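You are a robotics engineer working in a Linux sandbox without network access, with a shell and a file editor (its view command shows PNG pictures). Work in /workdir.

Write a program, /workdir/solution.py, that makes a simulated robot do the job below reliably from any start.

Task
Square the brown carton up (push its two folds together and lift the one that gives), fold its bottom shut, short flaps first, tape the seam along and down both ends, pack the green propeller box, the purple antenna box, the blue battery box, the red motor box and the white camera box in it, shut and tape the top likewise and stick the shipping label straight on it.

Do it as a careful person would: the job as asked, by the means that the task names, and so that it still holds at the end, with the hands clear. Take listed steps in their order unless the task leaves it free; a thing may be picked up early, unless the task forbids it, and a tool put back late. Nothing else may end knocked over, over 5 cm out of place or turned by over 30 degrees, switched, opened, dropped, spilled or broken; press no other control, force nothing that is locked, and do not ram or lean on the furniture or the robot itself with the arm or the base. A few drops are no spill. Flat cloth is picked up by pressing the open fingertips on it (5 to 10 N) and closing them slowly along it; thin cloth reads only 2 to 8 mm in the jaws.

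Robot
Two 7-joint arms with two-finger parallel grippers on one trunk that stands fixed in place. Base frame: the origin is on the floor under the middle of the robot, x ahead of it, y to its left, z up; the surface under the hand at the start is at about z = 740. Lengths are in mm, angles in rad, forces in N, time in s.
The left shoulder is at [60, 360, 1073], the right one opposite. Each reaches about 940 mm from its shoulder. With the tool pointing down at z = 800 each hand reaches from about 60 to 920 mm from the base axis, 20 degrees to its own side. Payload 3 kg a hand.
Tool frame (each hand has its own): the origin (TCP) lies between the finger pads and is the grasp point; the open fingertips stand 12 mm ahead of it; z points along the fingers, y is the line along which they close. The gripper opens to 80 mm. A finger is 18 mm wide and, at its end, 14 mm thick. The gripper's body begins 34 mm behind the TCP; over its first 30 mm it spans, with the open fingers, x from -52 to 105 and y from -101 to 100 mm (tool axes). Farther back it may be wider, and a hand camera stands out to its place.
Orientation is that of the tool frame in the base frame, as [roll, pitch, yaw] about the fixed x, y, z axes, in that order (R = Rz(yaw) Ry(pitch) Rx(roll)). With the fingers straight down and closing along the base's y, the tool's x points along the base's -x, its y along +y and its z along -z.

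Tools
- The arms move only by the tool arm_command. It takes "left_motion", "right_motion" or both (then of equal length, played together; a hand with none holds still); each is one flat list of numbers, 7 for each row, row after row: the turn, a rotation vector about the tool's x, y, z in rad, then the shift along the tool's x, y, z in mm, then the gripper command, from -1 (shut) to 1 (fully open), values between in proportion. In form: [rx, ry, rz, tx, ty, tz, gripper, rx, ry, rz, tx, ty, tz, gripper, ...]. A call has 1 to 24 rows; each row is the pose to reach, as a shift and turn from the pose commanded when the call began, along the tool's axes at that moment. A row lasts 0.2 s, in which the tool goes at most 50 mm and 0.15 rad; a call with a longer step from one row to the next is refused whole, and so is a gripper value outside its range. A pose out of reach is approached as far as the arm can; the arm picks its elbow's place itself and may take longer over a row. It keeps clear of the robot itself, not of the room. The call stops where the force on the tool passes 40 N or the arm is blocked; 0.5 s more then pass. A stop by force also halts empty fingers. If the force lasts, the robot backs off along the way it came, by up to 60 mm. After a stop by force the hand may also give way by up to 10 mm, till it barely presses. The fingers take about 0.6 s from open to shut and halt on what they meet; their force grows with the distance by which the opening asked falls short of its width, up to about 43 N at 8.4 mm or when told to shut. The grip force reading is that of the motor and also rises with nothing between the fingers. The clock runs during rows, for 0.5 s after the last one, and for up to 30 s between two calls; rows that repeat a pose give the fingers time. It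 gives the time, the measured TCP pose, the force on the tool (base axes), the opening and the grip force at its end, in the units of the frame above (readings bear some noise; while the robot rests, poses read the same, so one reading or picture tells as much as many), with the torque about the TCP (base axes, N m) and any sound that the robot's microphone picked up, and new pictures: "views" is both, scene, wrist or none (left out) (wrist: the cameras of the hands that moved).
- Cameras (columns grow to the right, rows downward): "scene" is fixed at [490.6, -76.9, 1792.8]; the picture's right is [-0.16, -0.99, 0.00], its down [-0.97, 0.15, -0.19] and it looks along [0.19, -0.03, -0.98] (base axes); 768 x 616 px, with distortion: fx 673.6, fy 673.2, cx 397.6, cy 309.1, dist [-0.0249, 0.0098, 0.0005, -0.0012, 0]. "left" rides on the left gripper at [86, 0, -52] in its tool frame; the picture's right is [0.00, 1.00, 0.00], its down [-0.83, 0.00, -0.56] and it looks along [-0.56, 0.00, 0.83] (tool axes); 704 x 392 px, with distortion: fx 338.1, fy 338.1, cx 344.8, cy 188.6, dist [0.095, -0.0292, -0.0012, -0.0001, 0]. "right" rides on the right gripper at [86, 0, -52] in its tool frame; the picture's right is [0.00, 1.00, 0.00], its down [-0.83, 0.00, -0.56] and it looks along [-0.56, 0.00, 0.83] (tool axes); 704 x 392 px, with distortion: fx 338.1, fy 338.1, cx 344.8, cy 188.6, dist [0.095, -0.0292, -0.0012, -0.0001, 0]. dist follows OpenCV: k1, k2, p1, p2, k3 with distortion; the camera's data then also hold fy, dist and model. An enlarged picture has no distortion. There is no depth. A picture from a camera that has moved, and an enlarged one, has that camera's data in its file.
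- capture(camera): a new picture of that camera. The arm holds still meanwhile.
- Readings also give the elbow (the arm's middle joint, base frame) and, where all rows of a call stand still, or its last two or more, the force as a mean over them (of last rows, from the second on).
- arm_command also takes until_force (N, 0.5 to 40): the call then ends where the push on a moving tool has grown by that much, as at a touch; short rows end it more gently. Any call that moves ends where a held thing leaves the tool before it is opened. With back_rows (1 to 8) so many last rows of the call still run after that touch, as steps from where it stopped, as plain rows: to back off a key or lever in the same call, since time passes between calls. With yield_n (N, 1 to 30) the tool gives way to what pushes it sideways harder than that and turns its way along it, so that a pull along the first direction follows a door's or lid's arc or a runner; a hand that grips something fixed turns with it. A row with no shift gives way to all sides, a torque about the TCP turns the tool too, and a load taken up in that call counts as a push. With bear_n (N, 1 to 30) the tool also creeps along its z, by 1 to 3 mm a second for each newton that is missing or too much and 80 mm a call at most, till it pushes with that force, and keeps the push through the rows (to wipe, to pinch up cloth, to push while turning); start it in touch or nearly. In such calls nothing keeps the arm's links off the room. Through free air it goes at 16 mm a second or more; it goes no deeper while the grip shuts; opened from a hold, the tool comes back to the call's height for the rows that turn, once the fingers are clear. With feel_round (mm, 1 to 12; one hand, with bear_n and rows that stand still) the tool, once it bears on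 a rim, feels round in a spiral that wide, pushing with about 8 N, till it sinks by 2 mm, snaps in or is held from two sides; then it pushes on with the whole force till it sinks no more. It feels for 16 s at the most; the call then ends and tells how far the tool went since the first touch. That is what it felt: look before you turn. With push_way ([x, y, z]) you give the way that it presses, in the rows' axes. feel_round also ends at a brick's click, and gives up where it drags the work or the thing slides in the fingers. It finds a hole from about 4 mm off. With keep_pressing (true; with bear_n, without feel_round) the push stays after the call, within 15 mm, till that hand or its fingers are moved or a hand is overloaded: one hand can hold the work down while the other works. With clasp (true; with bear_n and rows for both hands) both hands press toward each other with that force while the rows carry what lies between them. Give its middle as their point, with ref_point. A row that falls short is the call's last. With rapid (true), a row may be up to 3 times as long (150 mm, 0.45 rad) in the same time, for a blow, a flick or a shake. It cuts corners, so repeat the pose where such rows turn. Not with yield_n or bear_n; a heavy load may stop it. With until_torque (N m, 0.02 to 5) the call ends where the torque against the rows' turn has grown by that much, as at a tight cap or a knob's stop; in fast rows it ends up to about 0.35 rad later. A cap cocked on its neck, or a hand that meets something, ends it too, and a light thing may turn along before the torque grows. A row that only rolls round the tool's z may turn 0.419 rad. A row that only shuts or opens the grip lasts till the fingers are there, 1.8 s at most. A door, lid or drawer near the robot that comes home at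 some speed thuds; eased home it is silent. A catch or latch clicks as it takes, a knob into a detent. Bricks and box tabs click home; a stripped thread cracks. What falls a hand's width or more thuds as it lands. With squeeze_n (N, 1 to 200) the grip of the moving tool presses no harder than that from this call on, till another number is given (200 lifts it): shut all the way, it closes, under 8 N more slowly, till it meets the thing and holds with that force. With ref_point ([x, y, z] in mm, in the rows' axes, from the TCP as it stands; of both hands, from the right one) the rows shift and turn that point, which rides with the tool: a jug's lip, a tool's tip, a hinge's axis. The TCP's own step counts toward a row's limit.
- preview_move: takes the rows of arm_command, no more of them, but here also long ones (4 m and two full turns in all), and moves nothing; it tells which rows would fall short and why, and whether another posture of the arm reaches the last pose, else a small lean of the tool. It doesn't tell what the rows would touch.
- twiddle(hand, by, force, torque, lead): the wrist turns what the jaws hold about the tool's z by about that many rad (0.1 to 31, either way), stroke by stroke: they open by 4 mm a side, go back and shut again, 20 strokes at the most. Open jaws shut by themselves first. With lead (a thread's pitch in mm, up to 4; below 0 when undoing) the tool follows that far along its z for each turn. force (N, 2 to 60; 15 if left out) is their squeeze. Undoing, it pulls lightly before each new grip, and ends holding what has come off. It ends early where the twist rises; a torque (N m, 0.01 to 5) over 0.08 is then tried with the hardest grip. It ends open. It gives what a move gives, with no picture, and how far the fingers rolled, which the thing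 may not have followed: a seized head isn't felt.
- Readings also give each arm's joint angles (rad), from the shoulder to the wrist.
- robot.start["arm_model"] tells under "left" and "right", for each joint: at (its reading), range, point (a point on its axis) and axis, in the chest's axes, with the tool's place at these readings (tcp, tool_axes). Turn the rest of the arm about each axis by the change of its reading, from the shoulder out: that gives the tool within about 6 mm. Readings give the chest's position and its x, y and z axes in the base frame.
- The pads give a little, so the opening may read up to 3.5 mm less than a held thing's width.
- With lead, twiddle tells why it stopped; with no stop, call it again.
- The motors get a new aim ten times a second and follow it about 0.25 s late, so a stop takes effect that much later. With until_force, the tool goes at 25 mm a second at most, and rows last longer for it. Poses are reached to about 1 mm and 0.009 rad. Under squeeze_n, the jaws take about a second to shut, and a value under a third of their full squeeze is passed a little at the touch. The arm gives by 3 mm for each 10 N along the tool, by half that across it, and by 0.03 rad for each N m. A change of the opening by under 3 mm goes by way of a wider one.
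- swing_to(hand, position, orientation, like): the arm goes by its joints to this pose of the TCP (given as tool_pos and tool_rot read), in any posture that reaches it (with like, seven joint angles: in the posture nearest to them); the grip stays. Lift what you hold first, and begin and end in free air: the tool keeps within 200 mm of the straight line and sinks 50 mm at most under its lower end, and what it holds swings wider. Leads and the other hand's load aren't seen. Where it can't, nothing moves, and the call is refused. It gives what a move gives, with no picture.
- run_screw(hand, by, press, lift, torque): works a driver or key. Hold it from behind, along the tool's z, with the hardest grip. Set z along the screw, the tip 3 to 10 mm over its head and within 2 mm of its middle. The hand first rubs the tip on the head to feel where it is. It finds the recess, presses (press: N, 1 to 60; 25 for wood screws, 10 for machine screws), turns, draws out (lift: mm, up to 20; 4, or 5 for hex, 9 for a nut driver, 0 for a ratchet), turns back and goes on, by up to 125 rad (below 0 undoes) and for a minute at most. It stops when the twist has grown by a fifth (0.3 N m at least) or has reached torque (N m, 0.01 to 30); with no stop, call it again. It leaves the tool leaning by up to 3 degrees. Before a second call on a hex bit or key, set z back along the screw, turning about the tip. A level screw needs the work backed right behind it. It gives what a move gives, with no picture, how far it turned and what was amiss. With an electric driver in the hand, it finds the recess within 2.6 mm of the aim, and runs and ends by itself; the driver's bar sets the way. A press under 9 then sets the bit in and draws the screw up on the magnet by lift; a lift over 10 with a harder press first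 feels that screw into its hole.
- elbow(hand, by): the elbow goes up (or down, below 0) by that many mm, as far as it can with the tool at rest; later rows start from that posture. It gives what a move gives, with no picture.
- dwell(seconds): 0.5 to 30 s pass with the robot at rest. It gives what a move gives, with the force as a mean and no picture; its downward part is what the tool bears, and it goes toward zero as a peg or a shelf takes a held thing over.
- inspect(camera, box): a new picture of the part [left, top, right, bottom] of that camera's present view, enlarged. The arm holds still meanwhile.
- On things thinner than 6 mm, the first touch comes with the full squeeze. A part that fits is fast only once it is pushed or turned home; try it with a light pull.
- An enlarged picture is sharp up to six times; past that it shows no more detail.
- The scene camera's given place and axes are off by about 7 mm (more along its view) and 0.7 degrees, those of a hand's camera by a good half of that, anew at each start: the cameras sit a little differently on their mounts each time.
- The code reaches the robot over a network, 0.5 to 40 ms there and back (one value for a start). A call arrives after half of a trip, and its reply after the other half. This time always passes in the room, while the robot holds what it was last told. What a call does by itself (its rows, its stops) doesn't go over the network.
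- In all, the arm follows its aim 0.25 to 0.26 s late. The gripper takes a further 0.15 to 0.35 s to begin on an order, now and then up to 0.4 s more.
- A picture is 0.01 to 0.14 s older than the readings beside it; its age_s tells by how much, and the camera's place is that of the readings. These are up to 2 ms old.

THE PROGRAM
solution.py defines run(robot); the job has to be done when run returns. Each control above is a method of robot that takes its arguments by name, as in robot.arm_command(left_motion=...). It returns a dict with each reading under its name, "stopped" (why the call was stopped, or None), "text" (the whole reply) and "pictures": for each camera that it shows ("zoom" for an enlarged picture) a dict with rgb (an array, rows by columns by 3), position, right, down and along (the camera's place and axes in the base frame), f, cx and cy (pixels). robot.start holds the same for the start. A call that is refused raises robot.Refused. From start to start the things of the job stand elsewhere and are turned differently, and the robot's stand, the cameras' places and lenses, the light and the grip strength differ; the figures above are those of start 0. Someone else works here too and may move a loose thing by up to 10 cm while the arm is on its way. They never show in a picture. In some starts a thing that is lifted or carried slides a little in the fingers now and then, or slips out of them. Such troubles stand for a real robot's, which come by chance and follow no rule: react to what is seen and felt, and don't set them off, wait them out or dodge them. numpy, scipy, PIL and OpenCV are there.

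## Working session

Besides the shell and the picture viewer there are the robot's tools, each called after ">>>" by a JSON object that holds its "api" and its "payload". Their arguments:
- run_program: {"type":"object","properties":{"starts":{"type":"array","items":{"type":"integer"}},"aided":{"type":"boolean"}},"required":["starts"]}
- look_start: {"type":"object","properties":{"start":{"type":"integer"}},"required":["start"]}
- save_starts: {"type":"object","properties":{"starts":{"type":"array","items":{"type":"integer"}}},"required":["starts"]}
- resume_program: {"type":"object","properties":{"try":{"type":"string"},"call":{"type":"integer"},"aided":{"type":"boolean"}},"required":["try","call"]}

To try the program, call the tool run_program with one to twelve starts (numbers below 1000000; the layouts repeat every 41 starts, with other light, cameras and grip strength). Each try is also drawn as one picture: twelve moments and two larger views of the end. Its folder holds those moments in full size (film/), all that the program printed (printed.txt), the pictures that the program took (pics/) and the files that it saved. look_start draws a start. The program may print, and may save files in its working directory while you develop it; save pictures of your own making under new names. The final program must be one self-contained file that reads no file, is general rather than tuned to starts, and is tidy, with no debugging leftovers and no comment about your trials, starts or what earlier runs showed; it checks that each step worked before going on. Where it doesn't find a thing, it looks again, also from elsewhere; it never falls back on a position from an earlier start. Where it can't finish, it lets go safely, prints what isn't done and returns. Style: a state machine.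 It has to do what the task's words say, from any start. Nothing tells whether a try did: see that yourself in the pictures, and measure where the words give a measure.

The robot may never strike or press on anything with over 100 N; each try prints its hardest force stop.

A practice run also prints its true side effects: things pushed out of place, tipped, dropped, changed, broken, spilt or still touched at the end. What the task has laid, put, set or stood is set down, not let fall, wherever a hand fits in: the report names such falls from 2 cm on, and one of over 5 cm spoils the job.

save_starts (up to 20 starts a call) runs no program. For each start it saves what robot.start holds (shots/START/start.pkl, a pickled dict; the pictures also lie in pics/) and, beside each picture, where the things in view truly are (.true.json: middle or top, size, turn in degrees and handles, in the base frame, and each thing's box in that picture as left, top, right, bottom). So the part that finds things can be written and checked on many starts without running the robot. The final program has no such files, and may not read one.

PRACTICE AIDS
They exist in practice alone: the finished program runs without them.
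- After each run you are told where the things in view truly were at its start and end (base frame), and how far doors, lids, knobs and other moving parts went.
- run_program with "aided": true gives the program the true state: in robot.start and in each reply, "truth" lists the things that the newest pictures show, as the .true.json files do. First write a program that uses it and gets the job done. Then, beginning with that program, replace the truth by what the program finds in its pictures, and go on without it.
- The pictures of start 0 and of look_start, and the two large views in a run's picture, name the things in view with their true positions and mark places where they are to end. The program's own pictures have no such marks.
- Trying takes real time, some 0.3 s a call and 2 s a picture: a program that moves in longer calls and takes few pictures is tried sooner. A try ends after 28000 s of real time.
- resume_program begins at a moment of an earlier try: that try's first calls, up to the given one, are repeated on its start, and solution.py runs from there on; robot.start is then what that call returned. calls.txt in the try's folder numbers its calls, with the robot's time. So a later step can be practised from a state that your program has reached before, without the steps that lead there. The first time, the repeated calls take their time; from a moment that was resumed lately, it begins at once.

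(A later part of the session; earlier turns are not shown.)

```bash
cd /workdir; cat src/40_paths*
```

```text
# ---------------------------------------------------------------- hand poses and paths

DOWN = np.diag([-1.0, 1.0, -1.0])       # fingers down, closing along y, the camera toward -x
SHOULDERS = {hand: np.array([60, 360 * SIDE[hand], 1073]) for hand in HANDS}
CAMERA = np.array([86, 0, -52.0])       # in the tool's frame
GAZE = unit([-.45, 0, .89])             # the middle of the picture's part above the fingers
HIGH = TABLE + 370                      # clear of everything on the table
GUN_GRIP = np.array([-40, -17.6, 0])    # in the gun's frame
GUN_TILT = 18.0                         # of the hand on the gun: the handle then rests against it and cannot droop
ROLLER = np.array([142, -51, 0])
ROLLER_RADIUS = 12.0
FAR_WALL = HALF_LONG + CARD / 2 + ROLLER_RADIUS     # the roller's x on an end wall
FAR_LEAN, NEAR_LEAN = -11.0, -66.0      # of the gun at the end walls: even a weak grip then bears the roller's push
CUTTING_LEAN = -29.0                    # brings the blade to the near wall
WALL_TAPE = 50.0                        # how far down the end walls the tape goes
STAND_OFFSET = 42.0                     # of the clasp from the lying carton's middle, upward
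FLIP_OFFSET = 21.0                      # of the clasp from half the walls' height, toward the top


class Pose(namedtuple('Pose', 'point axes opening', defaults=[None])):
    """A pose of a tool; an opening of None leaves the fingers as they are."""

    def shifted(self, by):
        return self._replace(point=self.point + by)

    def back(self, by):
        return self.shifted(-by * self.axes[:, 2])

    def raised(self, z):
        return self._replace(point=at_height(self.point, max(z, self.point[2])))

    def righted(self, degrees):
        """Turned so that the fingers point more downward; level fingers turn by the whole angle."""
        turn = Rotation.from_rotvec(np.cross(Z, self.axes[:, 2]) * np.radians(degrees))
        return self._replace(axes=turn.as_matrix() @ self.axes)

    def opened(self, opening):
        return self._replace(opening=opening)

    def within(self, place):
        return Pose(place.all(self.point), place.axes @ self.axes, self.opening)

    def carried(self, old, new):
        """The same pose relative to a thing that went from one place to another."""
        return Pose(old.local(self.point), old.axes.T @ self.axes, self.opening).within(new)


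def fingertip(point, axes, opening=None, x=0.0, y=0.0):
    """The pose that brings the spot (x, y) of the fingertips' plane to a point."""
    return Pose(np.asarray(point, float) - axes @ [x, y, 12], axes, opening)


def downward(azimuth=0.0, pitch=0.0):
    return rot(Z, azimuth) @ rot(Y, pitch) @ DOWN


def sideways(hand, lean, twist=0.0):
    """The hand comes from its own side, leaning by this much from upright, the camera on top."""
    return rot(Y, twist) @ rot(X, -SIDE[hand] * lean) @ downward(90 * SIDE[hand])


def gaze(point, axes, distance):
    """The pose from which the hand's camera sees a point."""
    return Pose(point - axes @ (CAMERA + GAZE * distance), axes, 80)


def azimuth_of(axes):
    return np.degrees(np.arctan2(-axes[0, 1], axes[1, 1]))


def easy_posture(hand, pose):
    """The joint angles (rad) that reach a pose with the elbow about on top, and how strained they are."""
    s, z = SIDE[hand], pose.axes[:, 2]
    last = np.linspace(-3.35, 1.8, 52)
    out = -np.outer(np.cos(last), pose.axes[:, 0]) - s * np.outer(np.sin(last), pose.axes[:, 1])
    hinge = np.outer(np.cos(last), pose.axes[:, 1]) - s * np.outer(np.sin(last), pose.axes[:, 0])
    wrist = pose.back(207).point - 88 * out - SHOULDERS[hand]
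    span, level = np.linalg.norm(wrist, axis=1), np.hypot(wrist[:, 0], wrist[:, 1])
    dip = np.arccos(np.minimum((span ** 2 + 47600) / (786 * span), 1)) + .21 - np.arcsin(wrist[:, 2] / span)
    ahead = wrist * [1, 1, 0] / level[:, None]
    forearm = ahead * np.cos(dip)[:, None] - np.outer(np.sin(dip), Z)
    over = ahead * np.sin(dip)[:, None] + np.outer(np.cos(dip), Z)
    roll = -s * np.arctan2((hinge * over).sum(1), ahead[:, 0] * hinge[:, 1] - ahead[:, 1] * hinge[:, 0])
    bend = np.arctan2((forearm * out).sum(1), forearm @ z)
    strain = np.abs((forearm * hinge).sum(1)) + np.maximum(np.abs(roll) - 2.3, 0) + np.maximum(-.15 - bend, 0)
    strain += np.maximum(240 - span, 0) / 100 + np.maximum(span - 712, 0) / 20
    k = np.argmin(strain + .08 * np.abs(roll))
    return np.array([-s * np.arctan2(wrist[k, 1], wrist[k, 0]), .1, 0, 2.1, roll[k], bend[k], last[k]]), strain[k]


def wrist_turn(hand, joints):
    """The turn from the forearm to the tool."""
    return Rotation.from_euler('ZYZ', joints[4:] * [-SIDE[hand], 1, -SIDE[hand]])


def reach_left(hand, pose):
    """How much farther the arm could stretch."""
    x, y, z = (SHOULDERS[hand] - pose.back(207).point) @ pose.axes
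    return 715 - np.hypot(np.hypot(x, y) - 88, z)


def drawn_in(hand, pose):
    """The pose, shifted toward the shoulder as far as needed to reach it."""
    while reach_left(hand, pose) < 15:
        pose = pose.shifted(10 * unit(at_height(SHOULDERS[hand] - pose.point, 0)))
    return pose


def hand_balls(pose):
    """The hand and wrist as rows of centre and radius."""
    half = (80 if pose.opening is None else pose.opening) / 2
    balls = [(0, y, z, 22) for y in (-79, -52, -26, 0, 26, 52, 79) for z in (-56, -84)]
    balls += [(-34, 0, -60, 20), (50, 0, -72, 18), (91, 0, -62, 24), (0, 0, -132, 50), (0, 0, -215, 95)]
    for s in (-1, 1):
        balls += [(0, s * (half + 7), 4, 8), (0, s * (half + 13), -11, 11), (0, s * (half + 14), -26, 12)]
        balls += [(x, s * 93, -42, 9) for x in (-11, 11)]
    balls = np.array(balls, float)
    balls[:, :3] = pose.point + balls[:, :3] @ pose.axes.T
    return balls


def block_balls(blocks, spacing=25):
    """Points on the edges of blocks, as balls without radius."""
    lines = np.concatenate([b.edges() for b in blocks])
    points = np.vstack([points_on(lines, *sample_lines(lines, spacing)), *(b.corners() for b in blocks)])
    return np.column_stack([points, np.zeros(len(points))])


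def balls_along(poses):
    return np.vstack([hand_balls(pose) for pose in poses])


def balls_within(balls, place):
    return np.column_stack([place.all(balls[:, :3]), balls[:, 3]])


def clearance(balls, blocks):
    return min((np.min(b.distance(balls[:, :3]) - balls[:, 3]) for b in blocks), default=np.inf)


def fold_pose(hand, angle, lift, bite):
    """A hand at its fold of the flat carton, opened to an angle, in the flat carton's frame.

    With a lift of 0 the long panel lies on the table, with 1 the two folds are level.
    """
    opened = np.radians(angle)
    rise = lift * np.arctan2(150 * np.sin(opened), 210 + 150 * np.cos(opened))
    hinge = np.array([0, -30, TABLE + np.interp(angle, [10, 60], [4.0, 6.6])])
    left = hinge + 210 * np.array([0, np.cos(rise), np.sin(rise)])
    right = hinge + 150 * np.array([0, -np.cos(opened - rise), np.sin(opened - rise)])
    inward = unit(right - left) * bite
    if hand == 'left':
        lean = np.clip(angle - np.degrees(rise) - 15, 8, np.interp(lift, [.3, 1], [35, 75]))
        return fingertip(left + inward, rot(X, -lean) @ downward(-90), 50, -9)
    return fingertip(right - inward, rot(X, np.interp(angle, [10, 60], [8, 30])) @ downward(90), 50, -9)


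def squaring_path(hand):
    """Push the folds together, lift the one that gives, go on past square and come back."""
    stages = [(angle, np.clip((angle - 15) / 30, 0, 1)) for angle in (2, 2, 5, 8, 11, *range(15, 136, 5))]
    stages += [(angle, 1) for angle in range(130, 109, -5)] + [(105, .8), (105, .6), (102, .4), (100, .3), (96, .2)]
    return [fold_pose(hand, angle, lift, np.interp(angle, [8, 25, 40], [9, 2, 0])) for angle, lift in stages]


def clasp_pose(hand, half, z, twist, lean=68):
    """A hand with both fingertips on a wall that is half a width from the middle."""
    return fingertip([0, SIDE[hand] * (half + 9 * abs(np.cos(np.radians(lean)))), z], sideways(hand, lean, twist), 60)


def flip_pose(hand, half, z, twist):
    return clasp_pose(hand, half, z, twist, np.interp(abs(twist), [0, 180], [68, 122]))


def short_flap_pose(hand, attitude, inward, up, roll=15):
    """One finger at a short flap, inward and up from its hinge. The left hand has the flap at +x."""
    s = SIDE[hand]
    axes = rot(Y, roll * s) @ (downward(-90) if attitude == 'inverted' else downward(-90 * s, -12))
    point = [s * (HALF_LONG - inward), 0, MIDDLE[attitude] + SHORT_HINGE + up]
    return fingertip(point, axes, 80, y=-40 * s * np.sign(axes[0, 1]))


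def short_flap_path(hand, attitude):
    """Fold a short flap in. The empty carton's flaps are bent far past flat, so that they stay down."""
    stages = [(-38, 115, 5), (-38, 48, 5), (-25, 48, 8), (0, 44), (20, 32), (29, 15), (29, 0), (29, -9)]
    if attitude == 'inverted':
        stages += [(29, -15), (24, -30, 10), (18, -32, 7), (14, -32, 5), (10, -32, 3.5), (6, -32, 2),
                   *[(2, -32, 0)] * 4, (20, -25, 10), (29, -10)]
    return [short_flap_pose(hand, attitude, *stage) for stage in stages + [(29, 20), (20, 60, 10), (0, 115, 5)]]


def holding_path():
    """The left hand's fingers take the two short top flaps down, one after the other.

    The gap between these flaps is as wide as the open fingers, so the hand first leans to the one at +x.
    """
    stages = [(70, 110, 15), (70, 62, 15), (66, 52, 15), (52, 38, 15), (43, 28, 15), (45, 18, 11), (54, 1, 0)]
    return [fingertip([x, 45, MIDDLE['upright'] + SHORT_HINGE + up], rot(Y, tilt) @ downward(-90, -10), 80, y=54)
            for x, up, tilt in stages]


def long_flap_pose(hand, attitude, angle, radius, off=0.0, x=82.0, inside=False):
    """The fingertips on the long flap at the hand's side, which is bent inward by an angle."""
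    s = SIDE[hand]
    bent = rot(X, s * angle)
    normal = bent @ Y * (-s if inside else s)
    axes = sideways(hand, 45 if inside else 65)
    hinge = np.array([x, s * HALF_SHORT, MIDDLE[attitude] + LONG_HINGE])
    point = hinge + bent @ Z * radius + normal * (CARD / 2 + 9 * abs(axes[:, 0] @ normal) + off)
    return fingertip(point, axes, 40 if inside else 6)


def spreading_path(hand):
    """Bend a long top flap far outward from the inside, so that it stays out of the hand's way."""
    stages = [(0, 150, 20), (0, 100, 20), (0, 68, 20)]
    stages += [(-angle, np.interp(angle, [0, 45, 90], [68, 62, 54])) for angle in range(0, 151, 10)]
    stages += [(-angle, 54) for angle in range(135, 50, -15)] + [(-40, 150)]
    return [long_flap_pose(hand, 'upright', *stage, x=0, inside=True) for stage in stages]


def closing_path(hand, attitude, angle, x=82.0):
    """Come behind a long flap that stands at an angle, and bend it flat."""
    if angle < -25:
        stages = [(-60, 160), (angle - 25, 105), (angle - 33, 60)]
    else:
        stages = [(0, 130, 60), (0, 45, 40), (min(angle, 45), 45, 18)]
    bends = np.linspace(max(stages[-1][0], -100), 90, int(90 - stages[-1][0]) // 10 + 1)
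    stages += [(bend, np.interp(bend, [0, 50], [62 if angle < -25 else 45, 45])) for bend in bends] + [(90, 45, -2)]
    return [long_flap_pose(hand, attitude, *stage, x=x) for stage in stages]


def top_of(attitude):
    return MIDDLE[attitude] + LONG_HINGE + CARD / 2


def straddle_pose(attitude, angle, off=0.0, up=0.0):
    """The left hand bends its long flap with one finger; at 90 degrees the other finger is on the other flap."""
    point = np.array([-80, HALF_SHORT, MIDDLE[attitude] + LONG_HINGE + up]) + rot(X, angle) @ [0, CARD / 2 + off, 37]
    return fingertip(point, DOWN, 80, y=40)


def steady_pose(attitude, up, out=0.0):
    """The left hand holds the carton down beside the seam."""
    return fingertip([10, 55 + out, top_of(attitude) + up], sideways('left', 65), 50, -9)


def gun_pose(x, z, lean, y=0.0):
    """The right hand with the gun's roller at this place; the handle leans toward +x by the angle."""
    gun = rot(Y, lean) @ np.column_stack([-Z, X, -Y])
    return Pose(np.array([x, y, z]) + gun @ (GUN_GRIP - ROLLER), gun @ downward(0, -GUN_TILT))


def gun_balls(pose):
    """The gun in the hand."""
    balls = np.array([(36, 8, 0, 56), (142, -51, 0, 20), (95, -40, 0, 28), (-90, -17.6, 0, 18), (-140, -17.6, 0, 18)])
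    balls[:, :3] = pose.point + (balls[:, :3] - GUN_GRIP) @ downward(0, -GUN_TILT) @ pose.axes.T
    return balls


def label_pinch_pose():
    """The left hand's jaws over and under the label's free end, in the feeder's frame."""
    return fingertip([-35, 0, LABEL_HEIGHT], rot(Y, -55) @ downward(-90), 34)


def label_laying_pose(x, up, opening=None):
    return fingertip([x, 38, top_of('upright') + up], rot(Y, -42) @ downward(-90), opening)


def work_poses():
    """The poses that bound the work round the carton's spot, in its frame: by hand, and with the gun."""
    poses = {}
    for hand in HANDS:
        poses[hand] = [flip_pose(hand, half, MIDDLE['upright'] + FLIP_OFFSET, 0) for half in (75, 110)]
        poses[hand] += spreading_path(hand)[12:19:3] + closing_path(hand, 'upright', -75)[:5]
        poses[hand] += short_flap_path(hand, 'upright')[:3]
        poses[hand] += [clasp_pose(hand, half, MIDDLE['inverted'], 45).shifted(STAND_OFFSET * X) for half in (105, 140)]
    taping = [gun_pose(x, top_of(attitude) + up, lean) for attitude in MIDDLE for x, up, lean in (
        (FAR_WALL + 14, -WALL_TAPE, FAR_LEAN), (FAR_WALL + 14, 20, -10), (99, 24, 0),
        (-FAR_WALL - 12, -12, NEAR_LEAN), (-FAR_WALL - 4, -WALL_TAPE, NEAR_LEAN))]
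    return poses, taping


def within_reach(hand, *poses):
    return all(reach_left(hand, pose) > 12 and easy_posture(hand, pose)[1] < .15 for pose in poses)


def grasps(hand, place, size, pitches, rolls, at_end=False):
    """Ways to take a box, each with a measure of its awkwardness.

    At its end, a box is held by the top edge and hangs low once the hand is upright.
    """
    for quarter, pitch, roll in itertools.product(range(4), pitches, rolls):
        along, across = size[:2] if quarter % 2 == 0 else size[1::-1]
        if across > 50:
            continue
        turned = place.moved(turn=90 * quarter)
        axes = turned.axes @ rot(X, roll) @ downward(0, pitch)
        if at_end:
            pose = Pose(turned(along / 2, 0, TABLE + size[2]) + axes @ [4, 0, 1], axes, across + 24)
        else:
            pose = Pose(turned(z=TABLE + size[2] - 1), axes, across + 24)
        if within_reach(hand, pose, pose.back(70)):
            yield pose, abs(pitch) / 6 + abs(roll) + abs(wrap(turned.yaw + 90 * SIDE[hand])) / 60


def presses(hand, place, size):
    """Ways to set an edge of the shut fingers on a box, each with a measure of its awkwardness."""
    ends = (0, 16 - size[0] / 2, size[0] / 2 - 16)
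    for x, azimuth, pitch in itertools.product(ends, range(-180, 180, 30), (-20, 20, -32, 32, 45)):
        pose = fingertip(place(x, 0, TABLE + size[2]), downward(azimuth, pitch), 4, -9 * np.sign(pitch))
        if within_reach(hand, pose, pose.back(70)):
            yield pose, abs(x) / 2 + abs(pitch) / 6 + abs(wrap(azimuth + 90 * SIDE[hand])) / 60
```

```bash
cd /workdir; cat src/50_arms* src/60_planning*
```

```text
# ---------------------------------------------------------------- arms

REST = {hand: Pose(np.array([500, -50 + 530 * SIDE[hand], HIGH]), downward(-60 * SIDE[hand]), 80) for hand in HANDS}


class Trouble(Exception):
    """A step did not go as it should."""


class OutOfReach(Trouble):
    """An arm could not follow its path."""


class Arms:
    """Moves the hands along poses given in the base frame."""

    def __init__(self, robot):
        self.robot, self.reply = robot, robot.start
        self.aim = {hand: self.pose(hand) for hand in HANDS}

    def pose(self, hand):
        axes = Rotation.from_euler('xyz', self.reply[hand + '_tool_rot']).as_matrix()
        return Pose(np.array(self.reply[hand + '_tool_pos'], float), axes, self.opening(hand))

    def opening(self, hand):
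        return self.reply[hand + '_opening']

    def force(self, hand):
        return np.array(self.reply.get(hand + '_mean force', self.reply[hand + '_contact_force']))

    def _resume_from_reading(self, hand):
        self.aim[hand] = self.pose(hand).opened(self.aim[hand].opening)

    def _rows(self, paths, step, turn):
        """Cut the paths into rows. Paths with equally many poses keep in step."""
        legs = {}
        for hand, path in paths.items():
            legs[hand], last = [], self.aim[hand]
            for pose in path:
                pose = pose.opened(last.opening) if pose.opening is None else pose
                way = Rotation.from_matrix(last.axes.T @ pose.axes).as_rotvec()
                count = max(np.linalg.norm(pose.point - last.point) / step, np.degrees(np.linalg.norm(way)) / turn, 1)
                legs[hand].append((last, pose, way, math.ceil(count)))
                last = pose
        in_step = len({len(path) for path in paths.values()}) == 1
        rows = {hand: [] for hand in paths}
        for hand in paths:
            for k, (last, pose, way, count) in enumerate(legs[hand]):
                count = max(other[k][3] for other in legs.values()) if in_step else count
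                for share in np.arange(1, count + 1) / count:
                    rows[hand].append(Pose(last.point + (pose.point - last.point) * share,
                                           last.axes @ Rotation.from_rotvec(way * share).as_matrix(), pose.opening))
        length = max((len(r) for r in rows.values()), default=0)
        return {hand: r + r[-1:] * (length - len(r)) for hand, r in rows.items()}, length

    def move(self, paths, step=48, turn=8.4, loaded=False, **options):
        """Follow a path of poses with each given hand. Tells whether a force that was asked for ended it.

        In free air the move also makes up for the arm's present error; a loaded move keeps the arm's tension.
        """
        if not loaded:
            for hand in paths:
                self._resume_from_reading(hand)
        rows, length = self._rows(paths, step, turn)
        for first in range(0, length, 24):
            motions = {}
            for hand in paths:
                start, numbers = self.aim[hand], []
                for row in rows[hand][first:first + 24]:
                    numbers += [*Rotation.from_matrix(start.axes.T @ row.axes).as_rotvec(),
                                *(row.point - start.point) @ start.axes, np.clip(row.opening / 40 - 1, -1, 1)]
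                    self.aim[hand] = row
                motions[hand + '_motion'] = [float(n) for n in numbers]
            self.reply = self.robot.arm_command(**motions, **options)
            stopped = self.reply['stopped']
            shorts = {hand: np.linalg.norm(self.pose(hand).point - self.aim[hand].point) for hand in paths}
            gave_way = stopped or 'bear_n' in options
            for hand, short in shorts.items():
                if gave_way or short > (7 if f'{hand} hand out of reach' in self.reply['text'] else 25):
                    self._resume_from_reading(hand)
            if max(shorts.values()) > 25 and not gave_way:
                raise OutOfReach(f'the {max(shorts, key=shorts.get)} hand fell {max(shorts.values()):.0f} mm short')
            if stopped and 'as was asked' in stopped:
                return True
            if stopped:
                raise Trouble(stopped)
        return False

    def go(self, hand, *path, **options):
        return self.move({hand: path}, **options)

    def both(self, path_of, place, **options):
        """Move both hands along the paths that a function gives for each, in a place's frame."""
        return self.move({hand: [pose.within(place) for pose in path_of(hand)] for hand in HANDS}, **options)

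    def touch(self, hand, pose, force, **options):
        return self.go(hand, pose, until_force=force, step=3, loaded=True, **options)

    def bear(self, hand, path, way, force, **options):
        """Follow a path while pressing along a way with a force."""
        push_way = [float(n) for n in way @ self.pose(hand).axes]
        self.go(hand, *path, bear_n=force, push_way=push_way, **options)

    def grip(self, hand, opening, **options):
        """Work the fingers where the hand is. Gives the opening that they reach."""
        self.go(hand, *[self.aim[hand].opened(opening)] * 3, loaded=True, **options)
        return self.opening(hand)

    def rise(self, hands, height):
        """Lift hands to a height. If an arm cannot follow, they are set more upright on the way."""
        def paths(tilt):
            poses = {hand: self.pose(hand).opened(None) for hand in hands}
            return {hand: [drawn_in(hand, pose.righted(tilt).raised(height))] for hand, pose in poses.items()
                    if pose.point[2] < height - 15}

        try:
            self.move(paths(0))
        except OutOfReach:
            self.move(paths(35))

    def joints(self, hand):
        return np.array(self.reply[hand + '_joint angles'])

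    def _turning_path(self, hand, pose):
        """A straight path to a pose, along which the wrist's joints turn evenly."""
        start, first, last = self.pose(hand), self.joints(hand), easy_posture(hand, pose)[0]
        forearms = [Rotation.from_matrix(p.axes) * wrist_turn(hand, q).inv() for p, q in ((start, first), (pose, last))]
        sway = (forearms[0].inv() * forearms[1]).as_rotvec()
        path = []
        for share in np.arange(1, 6) / 5:
            turn = forearms[0] * Rotation.from_rotvec(sway * share) * wrist_turn(hand, first + (last - first) * share)
            path.append(Pose(start.point + (pose.point - start.point) * share, turn.as_matrix(), pose.opening))
        return path

    def _awkward(self, hand, wound):
        """Whether the arm is in a posture from which it may not follow: shoulder wound up or wrist turned over."""
        joints, easy = self.joints(hand), easy_posture(hand, self.pose(hand))[0]
        return abs(joints[2]) > wound or joints[5] < -.2 and abs(joints[4] - easy[4]) > 1.2

    def travel(self, poses, height=HIGH):
        """Bring hands to poses by way of a safe height. An arm that fares badly starts anew from the easy posture."""
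        stuck = []
        for last_try in (False, True):
            self.rise(poses, height)
            for hand in poses:
                if hand in stuck or self._awkward(hand, 1.7):
                    self.swing(hand)
            try:
                self.move({hand: self._turning_path(hand, drawn_in(hand, pose.raised(height))) + [pose]
                           for hand, pose in poses.items()})
            except OutOfReach:
                if last_try:
                    raise
            stuck = [hand for hand, pose in poses.items()
                     if self._awkward(hand, 2.3) or np.linalg.norm(self.pose(hand).point - pose.point) > 25]
            if not stuck:
                break
        for hand in poses:
            self._raise_elbow(hand)

    def _raise_elbow(self, hand):
        """An elbow that has sunk inward would be in the other arm's way."""
        inward = SIDE[hand] * unit(np.cross(self.pose(hand).back(207).point - SHOULDERS[hand], Z))
        if self.joints(hand)[1] > .3 and (self.reply[hand + '_elbow'] - SHOULDERS[hand]) @ inward > 60:
            self.reply = self.robot.elbow(hand=hand, by=150)

    def swing(self, hand):
        """Go by the joints into the easy posture, well out on the hand's own side, if there is a way."""
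        for shift in ((0, 0, 50), (120, -100 * SIDE[hand], 120)):
            aside = REST[hand].shifted(shift)
            try:
                self.reply = self.robot.swing_to(
                    hand=hand, position=[float(n) for n in aside.point],
                    orientation=[float(n) for n in Rotation.from_matrix(aside.axes).as_euler('xyz')],
                    like=[float(n) for n in easy_posture(hand, aside)[0]])
            except self.robot.Refused:
                continue
            self._resume_from_reading(hand)
            if self.reply['stopped']:
                raise Trouble(self.reply['stopped'])
            return

# ---------------------------------------------------------------- planning

WORK_POSES, TAPING_POSES = work_poses()
SPREAD = (0, 0, -75, -75)       # the top flaps during packing
# Per box: the pitch at which it is taken by its end (None: upright, in the middle), and the hand's x and y in the
# carton. The two long boxes go on the floor and the others on top of them, where the fingers can set them down.
PACKING = {'green': (24, 34, -26), 'purple': (28, 28, 26), 'blue': (None, 12, 26),
           'red': (None, 25, -24), 'white': (None, -25, -25)}
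Move = namedtuple('Move', 'name hand lifted pose place')


class Table:
    """What stands where, and the places and grasps that follow from it."""

    def __init__(self):
        self.edge = None
        self.shapes = {'gun': gun_shape(), 'feeder': feeder_shape(), 'board': board_shape(), 'shirts': shirts_shape()}
        self.sizes = dict(BOXES)
        self.places = {}
        self.spot = None            # where the carton is worked on

    def shape(self, name):
        return self.shapes.get(name) or box_shape(name, self.sizes[name])

    def hull(self, name):
        return placed(self.shape(name).hull, self.places[name])

    def blocks(self, without=()):
        return [block for name in self.places if name not in without for block in self.hull(name)]

    def fixtures(self, without=()):
        return self.blocks((*BOXES, *without))

    def loose_boxes(self):
        return [name for name in BOXES if name in self.places]

    def work_balls(self):
        """The room that the hands, the gun and the carton need, in the frame of the spot."""
        hands = balls_along(WORK_POSES['left'] + WORK_POSES['right'])
        turning = np.column_stack([circle(0, 0, TABLE + 5, 138, 30), np.zeros(30)])
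        floor = np.array([(x, y, TABLE + 5, 20) for x in range(-100, 101, 40) for y in range(-70, 71, 35)])
        gun = np.vstack([balls_along(p.opened(22) for p in TAPING_POSES)] + [gun_balls(p) for p in TAPING_POSES])
        return np.vstack([hands, turning, floor]), gun

    def choose_spot(self):
        """The place for the carton with the most room and reach to spare."""
        hands, gun = self.work_balls()
        pinch = label_pinch_pose().within(self.places['feeder'])
        pinch = balls_along([pinch, pinch.back(50)])
        shut = [Block.spanning((-109, 109), (-79, 79), (TABLE, top_of('upright')))]
        filling = [Pose(np.array([x, -26, TABLE + 72]), downward(180 * (x < 0))) for x in (-35, 35)]
        filling += short_flap_path('left', 'upright')[:2]
        fixtures, but_gun = self.fixtures(), self.fixtures(['gun'])

        def spare(spot):
            reach = [reach_left('right', p.within(spot)) for p in TAPING_POSES + WORK_POSES['right'][-3:]]
            reach += [reach_left('left', p.within(spot)) for p in filling]
            rooms = [min(reach) - 5, 515 - max(reach), spot.x - 130 - self.edge]
            if min(rooms) > -10:
                rooms += [clearance(balls_within(hands, spot), fixtures), clearance(balls_within(gun, spot), but_gun),
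                          clearance(pinch, placed(shut, spot))]
            return -np.log(np.exp(-np.array(rooms) / 8).sum()) * 8 - 100 * (len(rooms) == 3) - abs(spot.yaw - 10) / 5

        spots = itertools.product(range(490, 611, 12), range(-290, -30, 15), range(-5, 31, 5))
        self.spot = max((Place(*spot) for spot in spots), key=spare)
        return spare(self.spot)

    def squaring_balls(self):
        """The room needed to square the carton and to clasp it, in the flat carton's frame."""
        poses = [pose for hand in HANDS for pose in squaring_path(hand)[::4] + [fold_pose(hand, 2, 0, -12)]]
        poses += [clasp_pose(hand, half, TABLE + 120, -45).shifted(62 * Y) for hand in HANDS for half in (105, 140)]
        return np.vstack([balls_along(poses), block_balls(flat_shape().hull)])

    def choose_squaring_place(self):
        balls, fixtures = self.squaring_balls(), self.fixtures()

        def worth(place):
            room = min(clearance(balls_within(balls, place), fixtures), place.x - self.edge - 85, 25)
            return room - (place.gap(Place(max(self.spot.x - 60, 480), self.spot.y - 50, 0)) + 4 * abs(place.yaw)) / 15

        places = itertools.product(range(440, 581, 20), range(-350, -49, 15), (-16, -8, 0, 8, 16))
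        return max((Place(*place) for place in places), key=worth)

    @staticmethod
    def sweep(route):
        rim = block_balls(flat_shape().hull, 20)
        rim = rim[rim[:, 2] > TABLE + 10]
        return np.vstack([balls_within(rim, a.toward(b, share)) for a, b in zip(route, route[1:])
                          for share in np.linspace(0, 1, 2 + int(a.gap(b) / 15 + abs(a.yaw - b.yaw) / 4))])

    def choose_route(self, start, goal):
        """A way to slide the flat carton that touches no fixture and few boxes."""
        start = start._replace(yaw=goal.yaw + wrap(start.yaw - goal.yaw))
        fixtures = self.fixtures()

        def cost(route):
            balls = self.sweep(route)
            struck = sum(clearance(balls, self.hull(name)) < 8 for name in self.loose_boxes())
            length = sum(a.gap(b) for a, b in zip(route, route[1:]))
            return 20 * max(0, 8 - clearance(balls, fixtures)) + 10 * struck + length / 25

        routes = [[start, goal]]
        for x, y in itertools.product((-50, 0, 50), (-50, 0, 50, 100)):
            middle = Place(max(goal.x + x, self.edge + 75), goal.y + y, 0)
            routes.append([start, middle._replace(yaw=start.yaw), middle._replace(yaw=goal.yaw), goal])
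        return min(routes, key=cost)

    @staticmethod
    def roomiest(options, obstacles):
        """The best of some ways to take hold of a thing, or None if none is free."""
        best, most = None, -np.inf
        for pose, awkward in sorted(options, key=lambda option: option[1]):
            if 15 - awkward > most:
                balls = balls_along([pose, pose.back(30), pose.back(70), pose.shifted(40 * Z), pose.shifted(90 * Z)])
                room = min(clearance(balls, obstacles), np.min(balls[:, 2] - balls[:, 3]) - TABLE, 15)
                if room > 4 and room - awkward > most:
                    best, most = pose, room - awkward
        return best

    def packing_grasp(self, name, place, carton):
        """The grasp with which a box can go straight into the carton, once those before it are packed."""
        pitch = PACKING[name][0]
        before = list(BOXES)[:list(BOXES).index(name) + 1]
        obstacles = self.blocks(before) + placed(carton_shape('upright', SPREAD).blocks, carton)
        options = grasps('left', place, self.sizes[name], [pitch or 0], (0, -8, 8), at_end=pitch is not None)
        return self.roomiest(options, obstacles)

    def lifting_grasp(self, hand, name, place, obstacles):
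        options = grasps(hand, place, self.sizes[name], (0, 15, -15, 30, -30, 45, -45), (0, -8, 8, -15, 15, -20, 20))
        return self.roomiest(options, obstacles)

    def rim(self, name, place):
        return block_balls(placed(self.shape(name).hull, place), 12)

    def lifts(self, hand, name, obstacles, good):
        """Moves that lift a box to a good, free place."""
        here = self.places[name]
        grasp = self.lifting_grasp(hand, name, here, obstacles)
        if grasp is None:
            return
        places = [Place(x, y, here.yaw + azimuth - azimuth_of(grasp.axes)) for azimuth in (45, 0, -45, -90, -135, -180)
                  for x in np.arange(max(self.edge + 70, 330), self.edge + 420, 25)
                  for y in np.arange(self.spot.y + 125, self.places['shirts'].y + 130, 25)]
        for place in sorted(places, key=lambda p: p.gap(here) + abs(wrap(p.yaw - here.yaw)) / 2):
            pose = grasp.carried(here, place)
            if (within_reach(hand, pose, pose.back(70)) and clearance(self.rim(name, place), obstacles) > 45
                    and clearance(balls_along([pose, pose.back(50)]), obstacles) > 10 and good(place)):
                yield Move(name, hand, True, grasp, place)

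    def drags(self, hand, name, obstacles, good):
        """Moves that draw a box along the table to a good place. The fingers press behind its middle, lest it tip."""
        here = self.places[name]
        least = min(clearance(self.rim(name, here), obstacles) - 1, 8)
        options = sorted(presses(hand, here, self.sizes[name]), key=lambda option: option[1])
        poses = [pose for pose, _ in options if self.roomiest([(pose, 0)], obstacles)]
        for length, way in itertools.product((35, 60, 100, 150, 200) if poses else (), circle(0, 0, 0, 1, 16)):
            track = [Place(*(here() + way * d)[:2], here.yaw) for d in np.linspace(length, 0, length // 12)]
            if (track[0].x > self.edge + 60 and clearance(self.rim(name, track[0]), obstacles) > 12
                    and clearance(np.vstack([self.rim(name, p) for p in track]), obstacles) > least and good(track[0])):
                for pose in (pose.shifted(-behind * way) for behind in (10, 3) for pose in poses):
                    path = [pose.carried(here, place) for place in track]
                    if (within_reach(hand, path[0]) and self.roomiest([(pose, 0)], obstacles)
                            and clearance(balls_along(path[::2]), obstacles) > 4):
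                        yield Move(name, hand, False, pose, track[0])

    def rearrangement(self, names, good, carton):
        """A move that brings one of some boxes to a good place.

        Failing that, it brings one to where the left hand can lift it, or else takes a neighbour away.
        """
        obstacles = {name: self.blocks([name]) + carton for name in self.loose_boxes()}

        def liftable(name, place):
            return self.lifting_grasp('left', name, place, obstacles[name])

        def gap(place):
            return min(place.gap(self.places[name]) for name in names)

        def aside(name, place):
            return gap(place) > 190 and good(name, place)

        stuck = [name for name in names if not liftable(name, self.places[name])]
        neighbours = [name for name in obstacles if 0 < gap(self.places[name]) < 170]
        neighbours.sort(key=lambda name: gap(self.places[name]))
        for goal, chosen in ((good, names), (liftable, stuck), (aside, neighbours)):
            for means, hand, name in itertools.product((self.lifts, self.drags), HANDS, chosen):
                for move in means(hand, name, obstacles[name], functools.partial(goal, name)):
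                    return move
        raise Trouble('found no way to move the box that is ' + ' or '.join(names))
```

```bash
cd /workdir; sed -n 1,340p src/70_job*
```

```text
# ---------------------------------------------------------------- the job

SURVEY = [{hand: Pose(np.array([540, y, HIGH + 20]), rot(X, 8 * SIDE[hand]) @ downward(-90 * SIDE[hand]), 80)
           for hand, y in zip(HANDS, ys)} for ys in ((400, -630), (130, -330))]
FACE = {'inverted': 'bottom', 'upright': 'top'}
STEPS = ['square the carton', 'shut the bottom', 'tape the bottom', *(f'pack the {name} box' for name in BOXES),
         'shut the top', 'tape the top', 'stick the label']
RESUME = {'slide': 'clear', 'square': 'assess', 'stand': 'assess', 'flip': 'assess', 'take_gun': 'fold_longs',
          'tape': 'fold_longs', 'stick': 'rub'}       # where to go on after trouble, if not with the same state
PATIENCE = {'clear': 20, 'pack': 12, 'slide': 6}       # how often a state may run for one step of the job
Carton = namedtuple('Carton', 'attitude place flaps skew', defaults=[(0, 0, 0, 0), 0.0])


def sure(fit):
    return fit is not None and fit.edges > .4 and fit.colour > .3 and fit.seen > .35


class Job:
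    """The state machine: each state is a method that gives the name of the next one."""

    def __init__(self, robot):
        self.robot, self.arms, self.table = robot, Arms(robot), Table()
        self.eyes = Eyes(robot, self.arms)
        self.carton = None
        self.squaring_place = self.route = None
        self.loads = {}             # per hand, the pose at which it can set down what it holds
        self.clasping = False
        self.look_alike = {}        # per box, the area of its colour that the carton shows without it
        self.todo = list(STEPS)
        self.visits = Counter()

    def run(self, state='survey'):
        while state:
            self.visits[state, self.todo[0]] += 1
            if self.visits[state, self.todo[0]] > PATIENCE.get(state, 4):
                break
            try:
                state = getattr(self, state)()
            except (Trouble, self.robot.Refused) as trouble:
                print(f'{state}: {trouble}')
                self.let_go()
                state = RESUME.get(state, state)
        self.let_go()
        print('Not done: ' + ', '.join(self.todo) if self.todo else 'The job is done.')

    def finished(self, step):
        if step in self.todo:
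            self.todo.remove(step)

    # ------------------------------------------------------------ looking

    def carton_blocks(self):
        if self.carton.attitude == 'flat':
            return placed(flat_shape().hull, self.carton.place)
        return placed(carton_shape(self.carton.attitude, self.carton.flaps, self.carton.skew).blocks, self.carton.place)

    def travel(self, **poses):
        self.arms.travel(poses, HIGH if self.carton.attitude == 'inverted' else HIGH - 70)

    def pictures_from(self, **poses):
        self.travel(**poses)
        return [self.eyes.look(hand) for hand in poses]

    def watch_pose(self, hand, side_on=None):
        """From the hand's side at the carton, with the wrist turned as it is unless told otherwise."""
        if side_on is None:
            side_on = self.arms.pose(hand).axes[:, 0] @ (SIDE[hand] * Y - Z) < -.5
        axes = sideways(hand, 70) if side_on else downward(-90 * SIDE[hand], -16)
        middle = {'flat': TABLE, 'lying': TABLE + 80, 'inverted': TABLE + 150, 'upright': TABLE + 90}
        return drawn_in(hand, gaze(self.carton.place(z=middle[self.carton.attitude]), axes, 400))

    def fit_carton(self, views, carton, radius):
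        """The carton as these views show it near a guess, and the evidence for it."""
        if carton.attitude == 'flat':
            fit = (find_large(flat_shape(), views, carton.place, radius, np.arange(-180, 180, 6)) if radius
                   else find_near(flat_shape(), views, carton.place))
            return carton._replace(place=fit.place), fit.edges - .1
        fit, flaps, skew = find_carton(views, *carton, radius)
        return Carton(carton.attitude, fit.place, flaps, skew), fit.edges

    def glance(self, views):
        """Correct the carton's place by views taken in the midst of the work, if they show it well. Gives that place."""
        carton, evidence = self.fit_carton(views, self.carton, 0)
        if evidence > .28:
            self.carton = self.carton._replace(place=carton.place)
        return self.carton.place

    def locate_carton(self, views=None, others=()):
        """Find the carton, which may also be in one of some other states. Looks from elsewhere if need be.

        An open carton shows most edges of a shut one too, so the shut one has to match clearly better.
        """
        for attempt in range(3):
            if attempt or not views:
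                views = self.pictures_from(**{hand: self.watch_pose(hand, (None, False, True)[attempt]) for hand in HANDS})
            for radius in (0, 130):
                carton, evidence = max((self.fit_carton(views, guess, radius) for guess in (self.carton, *others)),
                                       key=lambda found: found[1] - .1 * (found[0].flaps == SHUT))
                if evidence > .3:
                    self.carton = carton
                    return views
        raise Trouble('the carton is not to be seen')

    def recognise(self, name, views):
        """Note where these views show a loose thing. Tells whether they do."""
        table, screens = self.table, self.carton_blocks() if self.carton.attitude != 'flat' else ()
        last = table.places.get(name)
        fit = last and find_near(table.shape(name), views, last, screens)
        if not sure(fit) and name in BOXES:
            length, width, height = BOXES[name]
            for size in ((length, width, height), (length, height, width)):
                fit = find_box(views, name, size, screens)
                if sure(fit):
                    table.sizes[name] = size
                    break
        elif not sure(fit):
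            fit = find_gun(views, screens) if name == 'gun' else find_feeder(views)
        if sure(fit):
            table.places[name] = fit.place
        return sure(fit)

    def find(self, name, hand):
        """Look for a thing from where the hand is, then from farther off and from other sides."""
        point = self.table.places[name](z=TABLE) if name in self.table.places else np.array([620, 100, TABLE])
        poses = [drawn_in(hand, gaze(point, downward(azimuth * SIDE[hand]), 460)) for azimuth in (0, -90)]
        if self.recognise(name, [self.eyes.look(hand)]):
            return
        for pose in poses + [poses_of_both[hand] for poses_of_both in SURVEY]:
            if self.recognise(name, self.pictures_from(**{hand: pose})):
                return
        raise Trouble(f'the {name} thing is not to be seen')

    def reach_for(self, name, hand, pose, offset):
        """Bring a hand near its pose at a thing and look again. Gives the corrected pose, or None if the thing has moved."""
        before, near = self.table.places[name], pose.shifted(offset)
        self.travel(**{hand: near})
        self.find(name, hand)
        now = self.table.places[name]
        stayed = now.gap(before) < 10 and abs(wrap(now.yaw - before.yaw)) < 8
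        return pose.carried(before, now) if stayed and np.linalg.norm(self.arms.pose(hand).point - near.point) < 25 else None

    # ------------------------------------------------------------ handling

    def rest(self, hand):
        if np.linalg.norm(self.arms.pose(hand).point - REST[hand].point) > 20:
            self.travel(**{hand: REST[hand]})

    def pick_up(self, hand, pose, width, squeeze):
        self.arms.go(hand, pose.back(35))
        self.arms.go(hand, pose.back(25))
        if self.arms.go(hand, pose, until_force=8, step=5, loaded=True):
            raise Trouble('something is in the way of the fingers')
        if abs(self.arms.grip(hand, 0, squeeze_n=squeeze) + 1.5 - width) > 5:
            raise Trouble(f'the fingers shut to {self.arms.opening(hand):.0f} mm instead of {width} mm')
        self.loads[hand] = pose

    def set_down(self, hand):
        pose = self.loads[hand]
        held = pose.opened(None)
        self.travel(**{hand: held.shifted(35 * Z)})
        self.arms.go(hand, held.shifted(22 * Z))
        self.arms.touch(hand, held.shifted(-8 * Z), 4)
        del self.loads[hand]
        self.arms.grip(hand, pose.opening)
        self.arms.go(hand, self.arms.pose(hand).back(40).opened(None))

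    def press_and_slide(self, hand, path, force, step):
        """Set the fingertips on a thing and take it along."""
        self.arms.go(hand, path[0].shifted(12 * Z))
        if not self.arms.touch(hand, path[0].shifted(-10 * Z), 3):
            raise Trouble('the fingers found nothing to press on')
        sunk = (self.arms.pose(hand).point - path[0].point) * Z
        self.arms.bear(hand, [pose.shifted(sunk) for pose in path[:1] * 4 + path[1:]], -Z, force, step=step, turn=4)
        self.arms.go(hand, self.arms.pose(hand).shifted(30 * Z).opened(None))

    def rearrange(self, names, good):
        """Make one move that brings some boxes nearer to good places."""
        move = self.table.rearrangement(names, good, self.carton_blocks())
        self.rest('right' if move.hand == 'left' else 'left')
        pose = self.reach_for(move.name, move.hand, move.pose, -70 * move.pose.axes[:, 2])
        if pose is None:
            return
        goal = pose.carried(self.table.places[move.name], move.place)
        if move.lifted:
            self.pick_up(move.hand, pose, pose.opening - 24, 25)
            self.arms.go(move.hand, pose.shifted(60 * Z).opened(None), step=20, loaded=True)
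            self.loads[move.hand] = goal
            self.set_down(move.hand)
        else:
            self.press_and_slide(move.hand, [pose, goal], 4, 5)
        self.table.places[move.name] = move.place
        self.arms.go(move.hand, drawn_in(move.hand, goal.back(90).opened(80)))
        self.find(move.name, move.hand)

    def carry(self, pose_of, half, start, end, lift):
        """Clasp the carton between both hands and set it down anew; start and end are (place, height, twist)."""
        def both(stages, **options):
            self.arms.move({hand: [pose_of(hand, half + gap, z + up, twist).within(place)
                                   for (place, z, twist), gap, up in stages] for hand in HANDS}, **options)

        def on_the_way(share):
            """The wrists turn best while the hands are square to the trunk."""
            place = start[0].toward(end[0], share)
            return (place._replace(yaw=place.yaw * max(0, 1 - 2 * np.sin(np.pi * share))), lift,
                    start[2] + (end[2] - start[2]) * share)

        self.travel(**{hand: pose_of(hand, half + 60, start[1] + 110, start[2]).within(start[0]) for hand in HANDS})
        both([(start, 45, 40), (start, 30, 0)])
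        both([(start, 18, 0)])
        both([(start, -4.5, 0)] * 3, step=6, loaded=True)
        if (self.arms.force('left') - self.arms.force('right')) @ start[0].axes[:, 1] < 4:
            raise Trouble('the hands do not hold the carton')
        self.clasping = True
        both([(on_the_way(share), -4.5, 0) for share in np.linspace(0, 1, 13)] + [(end, -4.5, 8)], step=25, loaded=True)
        both([(end, -4.5, 0)], step=4, loaded=True)
        self.clasping = False
        both([(end, 20, 0), (end, 50, 30)], step=20, loaded=True)
        both([(end, 75, 70), ((end[0]._replace(yaw=0), *end[1:]), 130, 200)])

    def let_go(self):
        """Set down whatever is held, and take both hands clear."""
        arms = self.arms

        def unclasp():
            arms.move({hand: [arms.aim[hand].shifted(-130 * Z)] for hand in HANDS}, until_force=5, step=5, loaded=True)

        def withdraw(hand):
            arms.go(hand, drawn_in(hand, arms.pose(hand).back(25).shifted(10 * Z).opened(None)))

        def unload(hand):
            if hand in self.loads and arms.opening(hand) > 8:
                arms.rise([hand], HIGH + 60 if self.carton.attitude == 'inverted' else HIGH)
                self.set_down(hand)
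            self.loads.pop(hand, None)
            arms.grip(hand, max(arms.opening(hand), 12))

        actions = [unclasp] if self.clasping else []
        actions += [functools.partial(action, hand) for action in (withdraw, unload) for hand in HANDS[::-1]]
        self.clasping = False
        for action in actions + [lambda: arms.travel(REST)]:
            try:
                action()
            except (Trouble, self.robot.Refused) as trouble:
                print(f'while letting go: {trouble}')

    # ------------------------------------------------------------ states

    def survey(self):
        """Calibrate the hands' cameras, find everything and choose where to work."""
        eyes, table = self.eyes, self.table
        mounted = {hand: eyes.mount(hand) for hand in HANDS}
        views = {hand: [] for hand in HANDS}
        for poses in SURVEY:
            self.arms.travel(poses)
            for hand in HANDS:
                mounted[hand] = mounted[hand] or eyes.mount(hand)
                views[hand].append(eyes.look(hand))
        for hand in HANDS:
            eyes.learn_wood(hand, views[hand])
        flat = find_large(flat_shape(), [views['left'][1], *views['right']], Place(620, -220, 0), 250,
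                          np.arange(-180, 180, 6)).place
        self.carton = Carton('flat', flat)
        from_sides = self.locate_carton()
        flat = self.carton.place
        from_front = self.pictures_from(**{hand: gaze(flat(z=TABLE) + 135 * SIDE[hand] * Y, downward(), 400)
                                           for hand in HANDS})
        for hand, *pair in zip(HANDS, from_sides, from_front):
            views[hand] += pair
            eyes.trim(hand, views[hand], flat_shape(), flat)
        self.locate_carton(from_sides + from_front)
        overview = views['left'][:2] + views['right'][:2]
        table.edge = find_table_edge(overview)
        table.places['board'] = find_large(table.shape('board'), [*overview[1:], *from_front], Place(880, -250, 0), 200,
                                           np.arange(-35, 36, 4)).place
        table.places['shirts'] = find_large(table.shape('shirts'), views['left'][:1], Place(700, 350, 0), 200, [0]).place
        for name in ('gun', 'feeder', *BOXES):
            if not self.recognise(name, overview):
                self.rest('left' if name == 'gun' else 'right')
                self.find(name, 'right' if name == 'gun' else 'left')
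        table.choose_spot()
        self.squaring_place = table.choose_squaring_place()
        return 'clear'

    def clear(self):
        """Move the boxes out of the room that the work on the carton needs, to places from which they can be packed."""
        table = self.table
        self.route = table.choose_route(self.carton.place, self.squaring_place)
        needed = np.vstack([balls_within(np.vstack(table.work_balls()), table.spot), table.sweep(self.route),
                            balls_within(table.squaring_balls(), self.squaring_place)])

        def room(name, place):
            return clearance(needed, placed(table.shape(name).hull, place))

        def good(name, place, margin=25):
            return room(name, place) > margin and table.packing_grasp(name, place, table.spot)

        names = [name for name in BOXES if not good(name, table.places[name], 8)]
        if names:
            self.rearrange(names, good)
            return 'clear'
        return 'slide'

    def slide(self):
        """Slide the flat carton to the place where it is squared."""
        before = self.carton.place
        self.locate_carton()
        here = self.carton.place
        if here.gap(before) > 25:
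            return 'clear'
        if here.gap(self.squaring_place) < 15 and abs(wrap(here.yaw - self.squaring_place.yaw)) < 7:
            return 'square'
        route = [here._replace(yaw=self.route[0].yaw + wrap(here.yaw - self.route[0].yaw)), *self.route[1:]]
        quarter = 90 * round((45 - (route[0].yaw + route[-1].yaw) / 2) / 90)
        press = fingertip([0, -25, TABLE + 12], downward(quarter), 80)
        path = [press.within(a.toward(b, share)) for a, b in zip(route, route[1:]) for share in np.linspace(0, 1, 5)]
        self.travel(left=REST['left'], right=path[0].shifted(50 * Z))
        self.press_and_slide('right', path, 12, 12)
        self.carton = self.carton._replace(place=route[-1])
        self.locate_carton()
        self.route = [self.carton.place, self.squaring_place]
        return 'slide'

    def square(self):
        """Push the folds together, lift the one that gives, and bend the carton past square."""
        arms, before = self.arms, self.carton.place
        self.locate_carton(self.pictures_from(**{hand: fold_pose(hand, 2, 0, -10).within(before).shifted(170 * Z).opened(80)
                                                 for hand in HANDS}))
        place = self.carton.place
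        if place.gap(before) > 25:
            return 'clear'
        for gap, up, step in ((14, 20, 48), (10, 5, 10), (7, 1.5, 3), (5, 0, 2)):
            arms.both(lambda hand: [fold_pose(hand, 2, 0, -gap).shifted(up * Z)], place, step=step)
        arms.both(squaring_path, place, step=12, turn=4.5, loaded=True)
        for hand, shifts in (('right', ((0, -30, 0), (0, -50, 20), (0, -100, 50))), ('left', ((0, 25, 0), (0, 60, 100)))):
            arms.go(hand, *(arms.aim[hand].shifted(place.axes @ shift) for shift in shifts), step=6, loaded=True)
        self.carton = Carton('lying', place.moved(0, 46), skew=-16)
        return 'assess'

    def assess(self):
```

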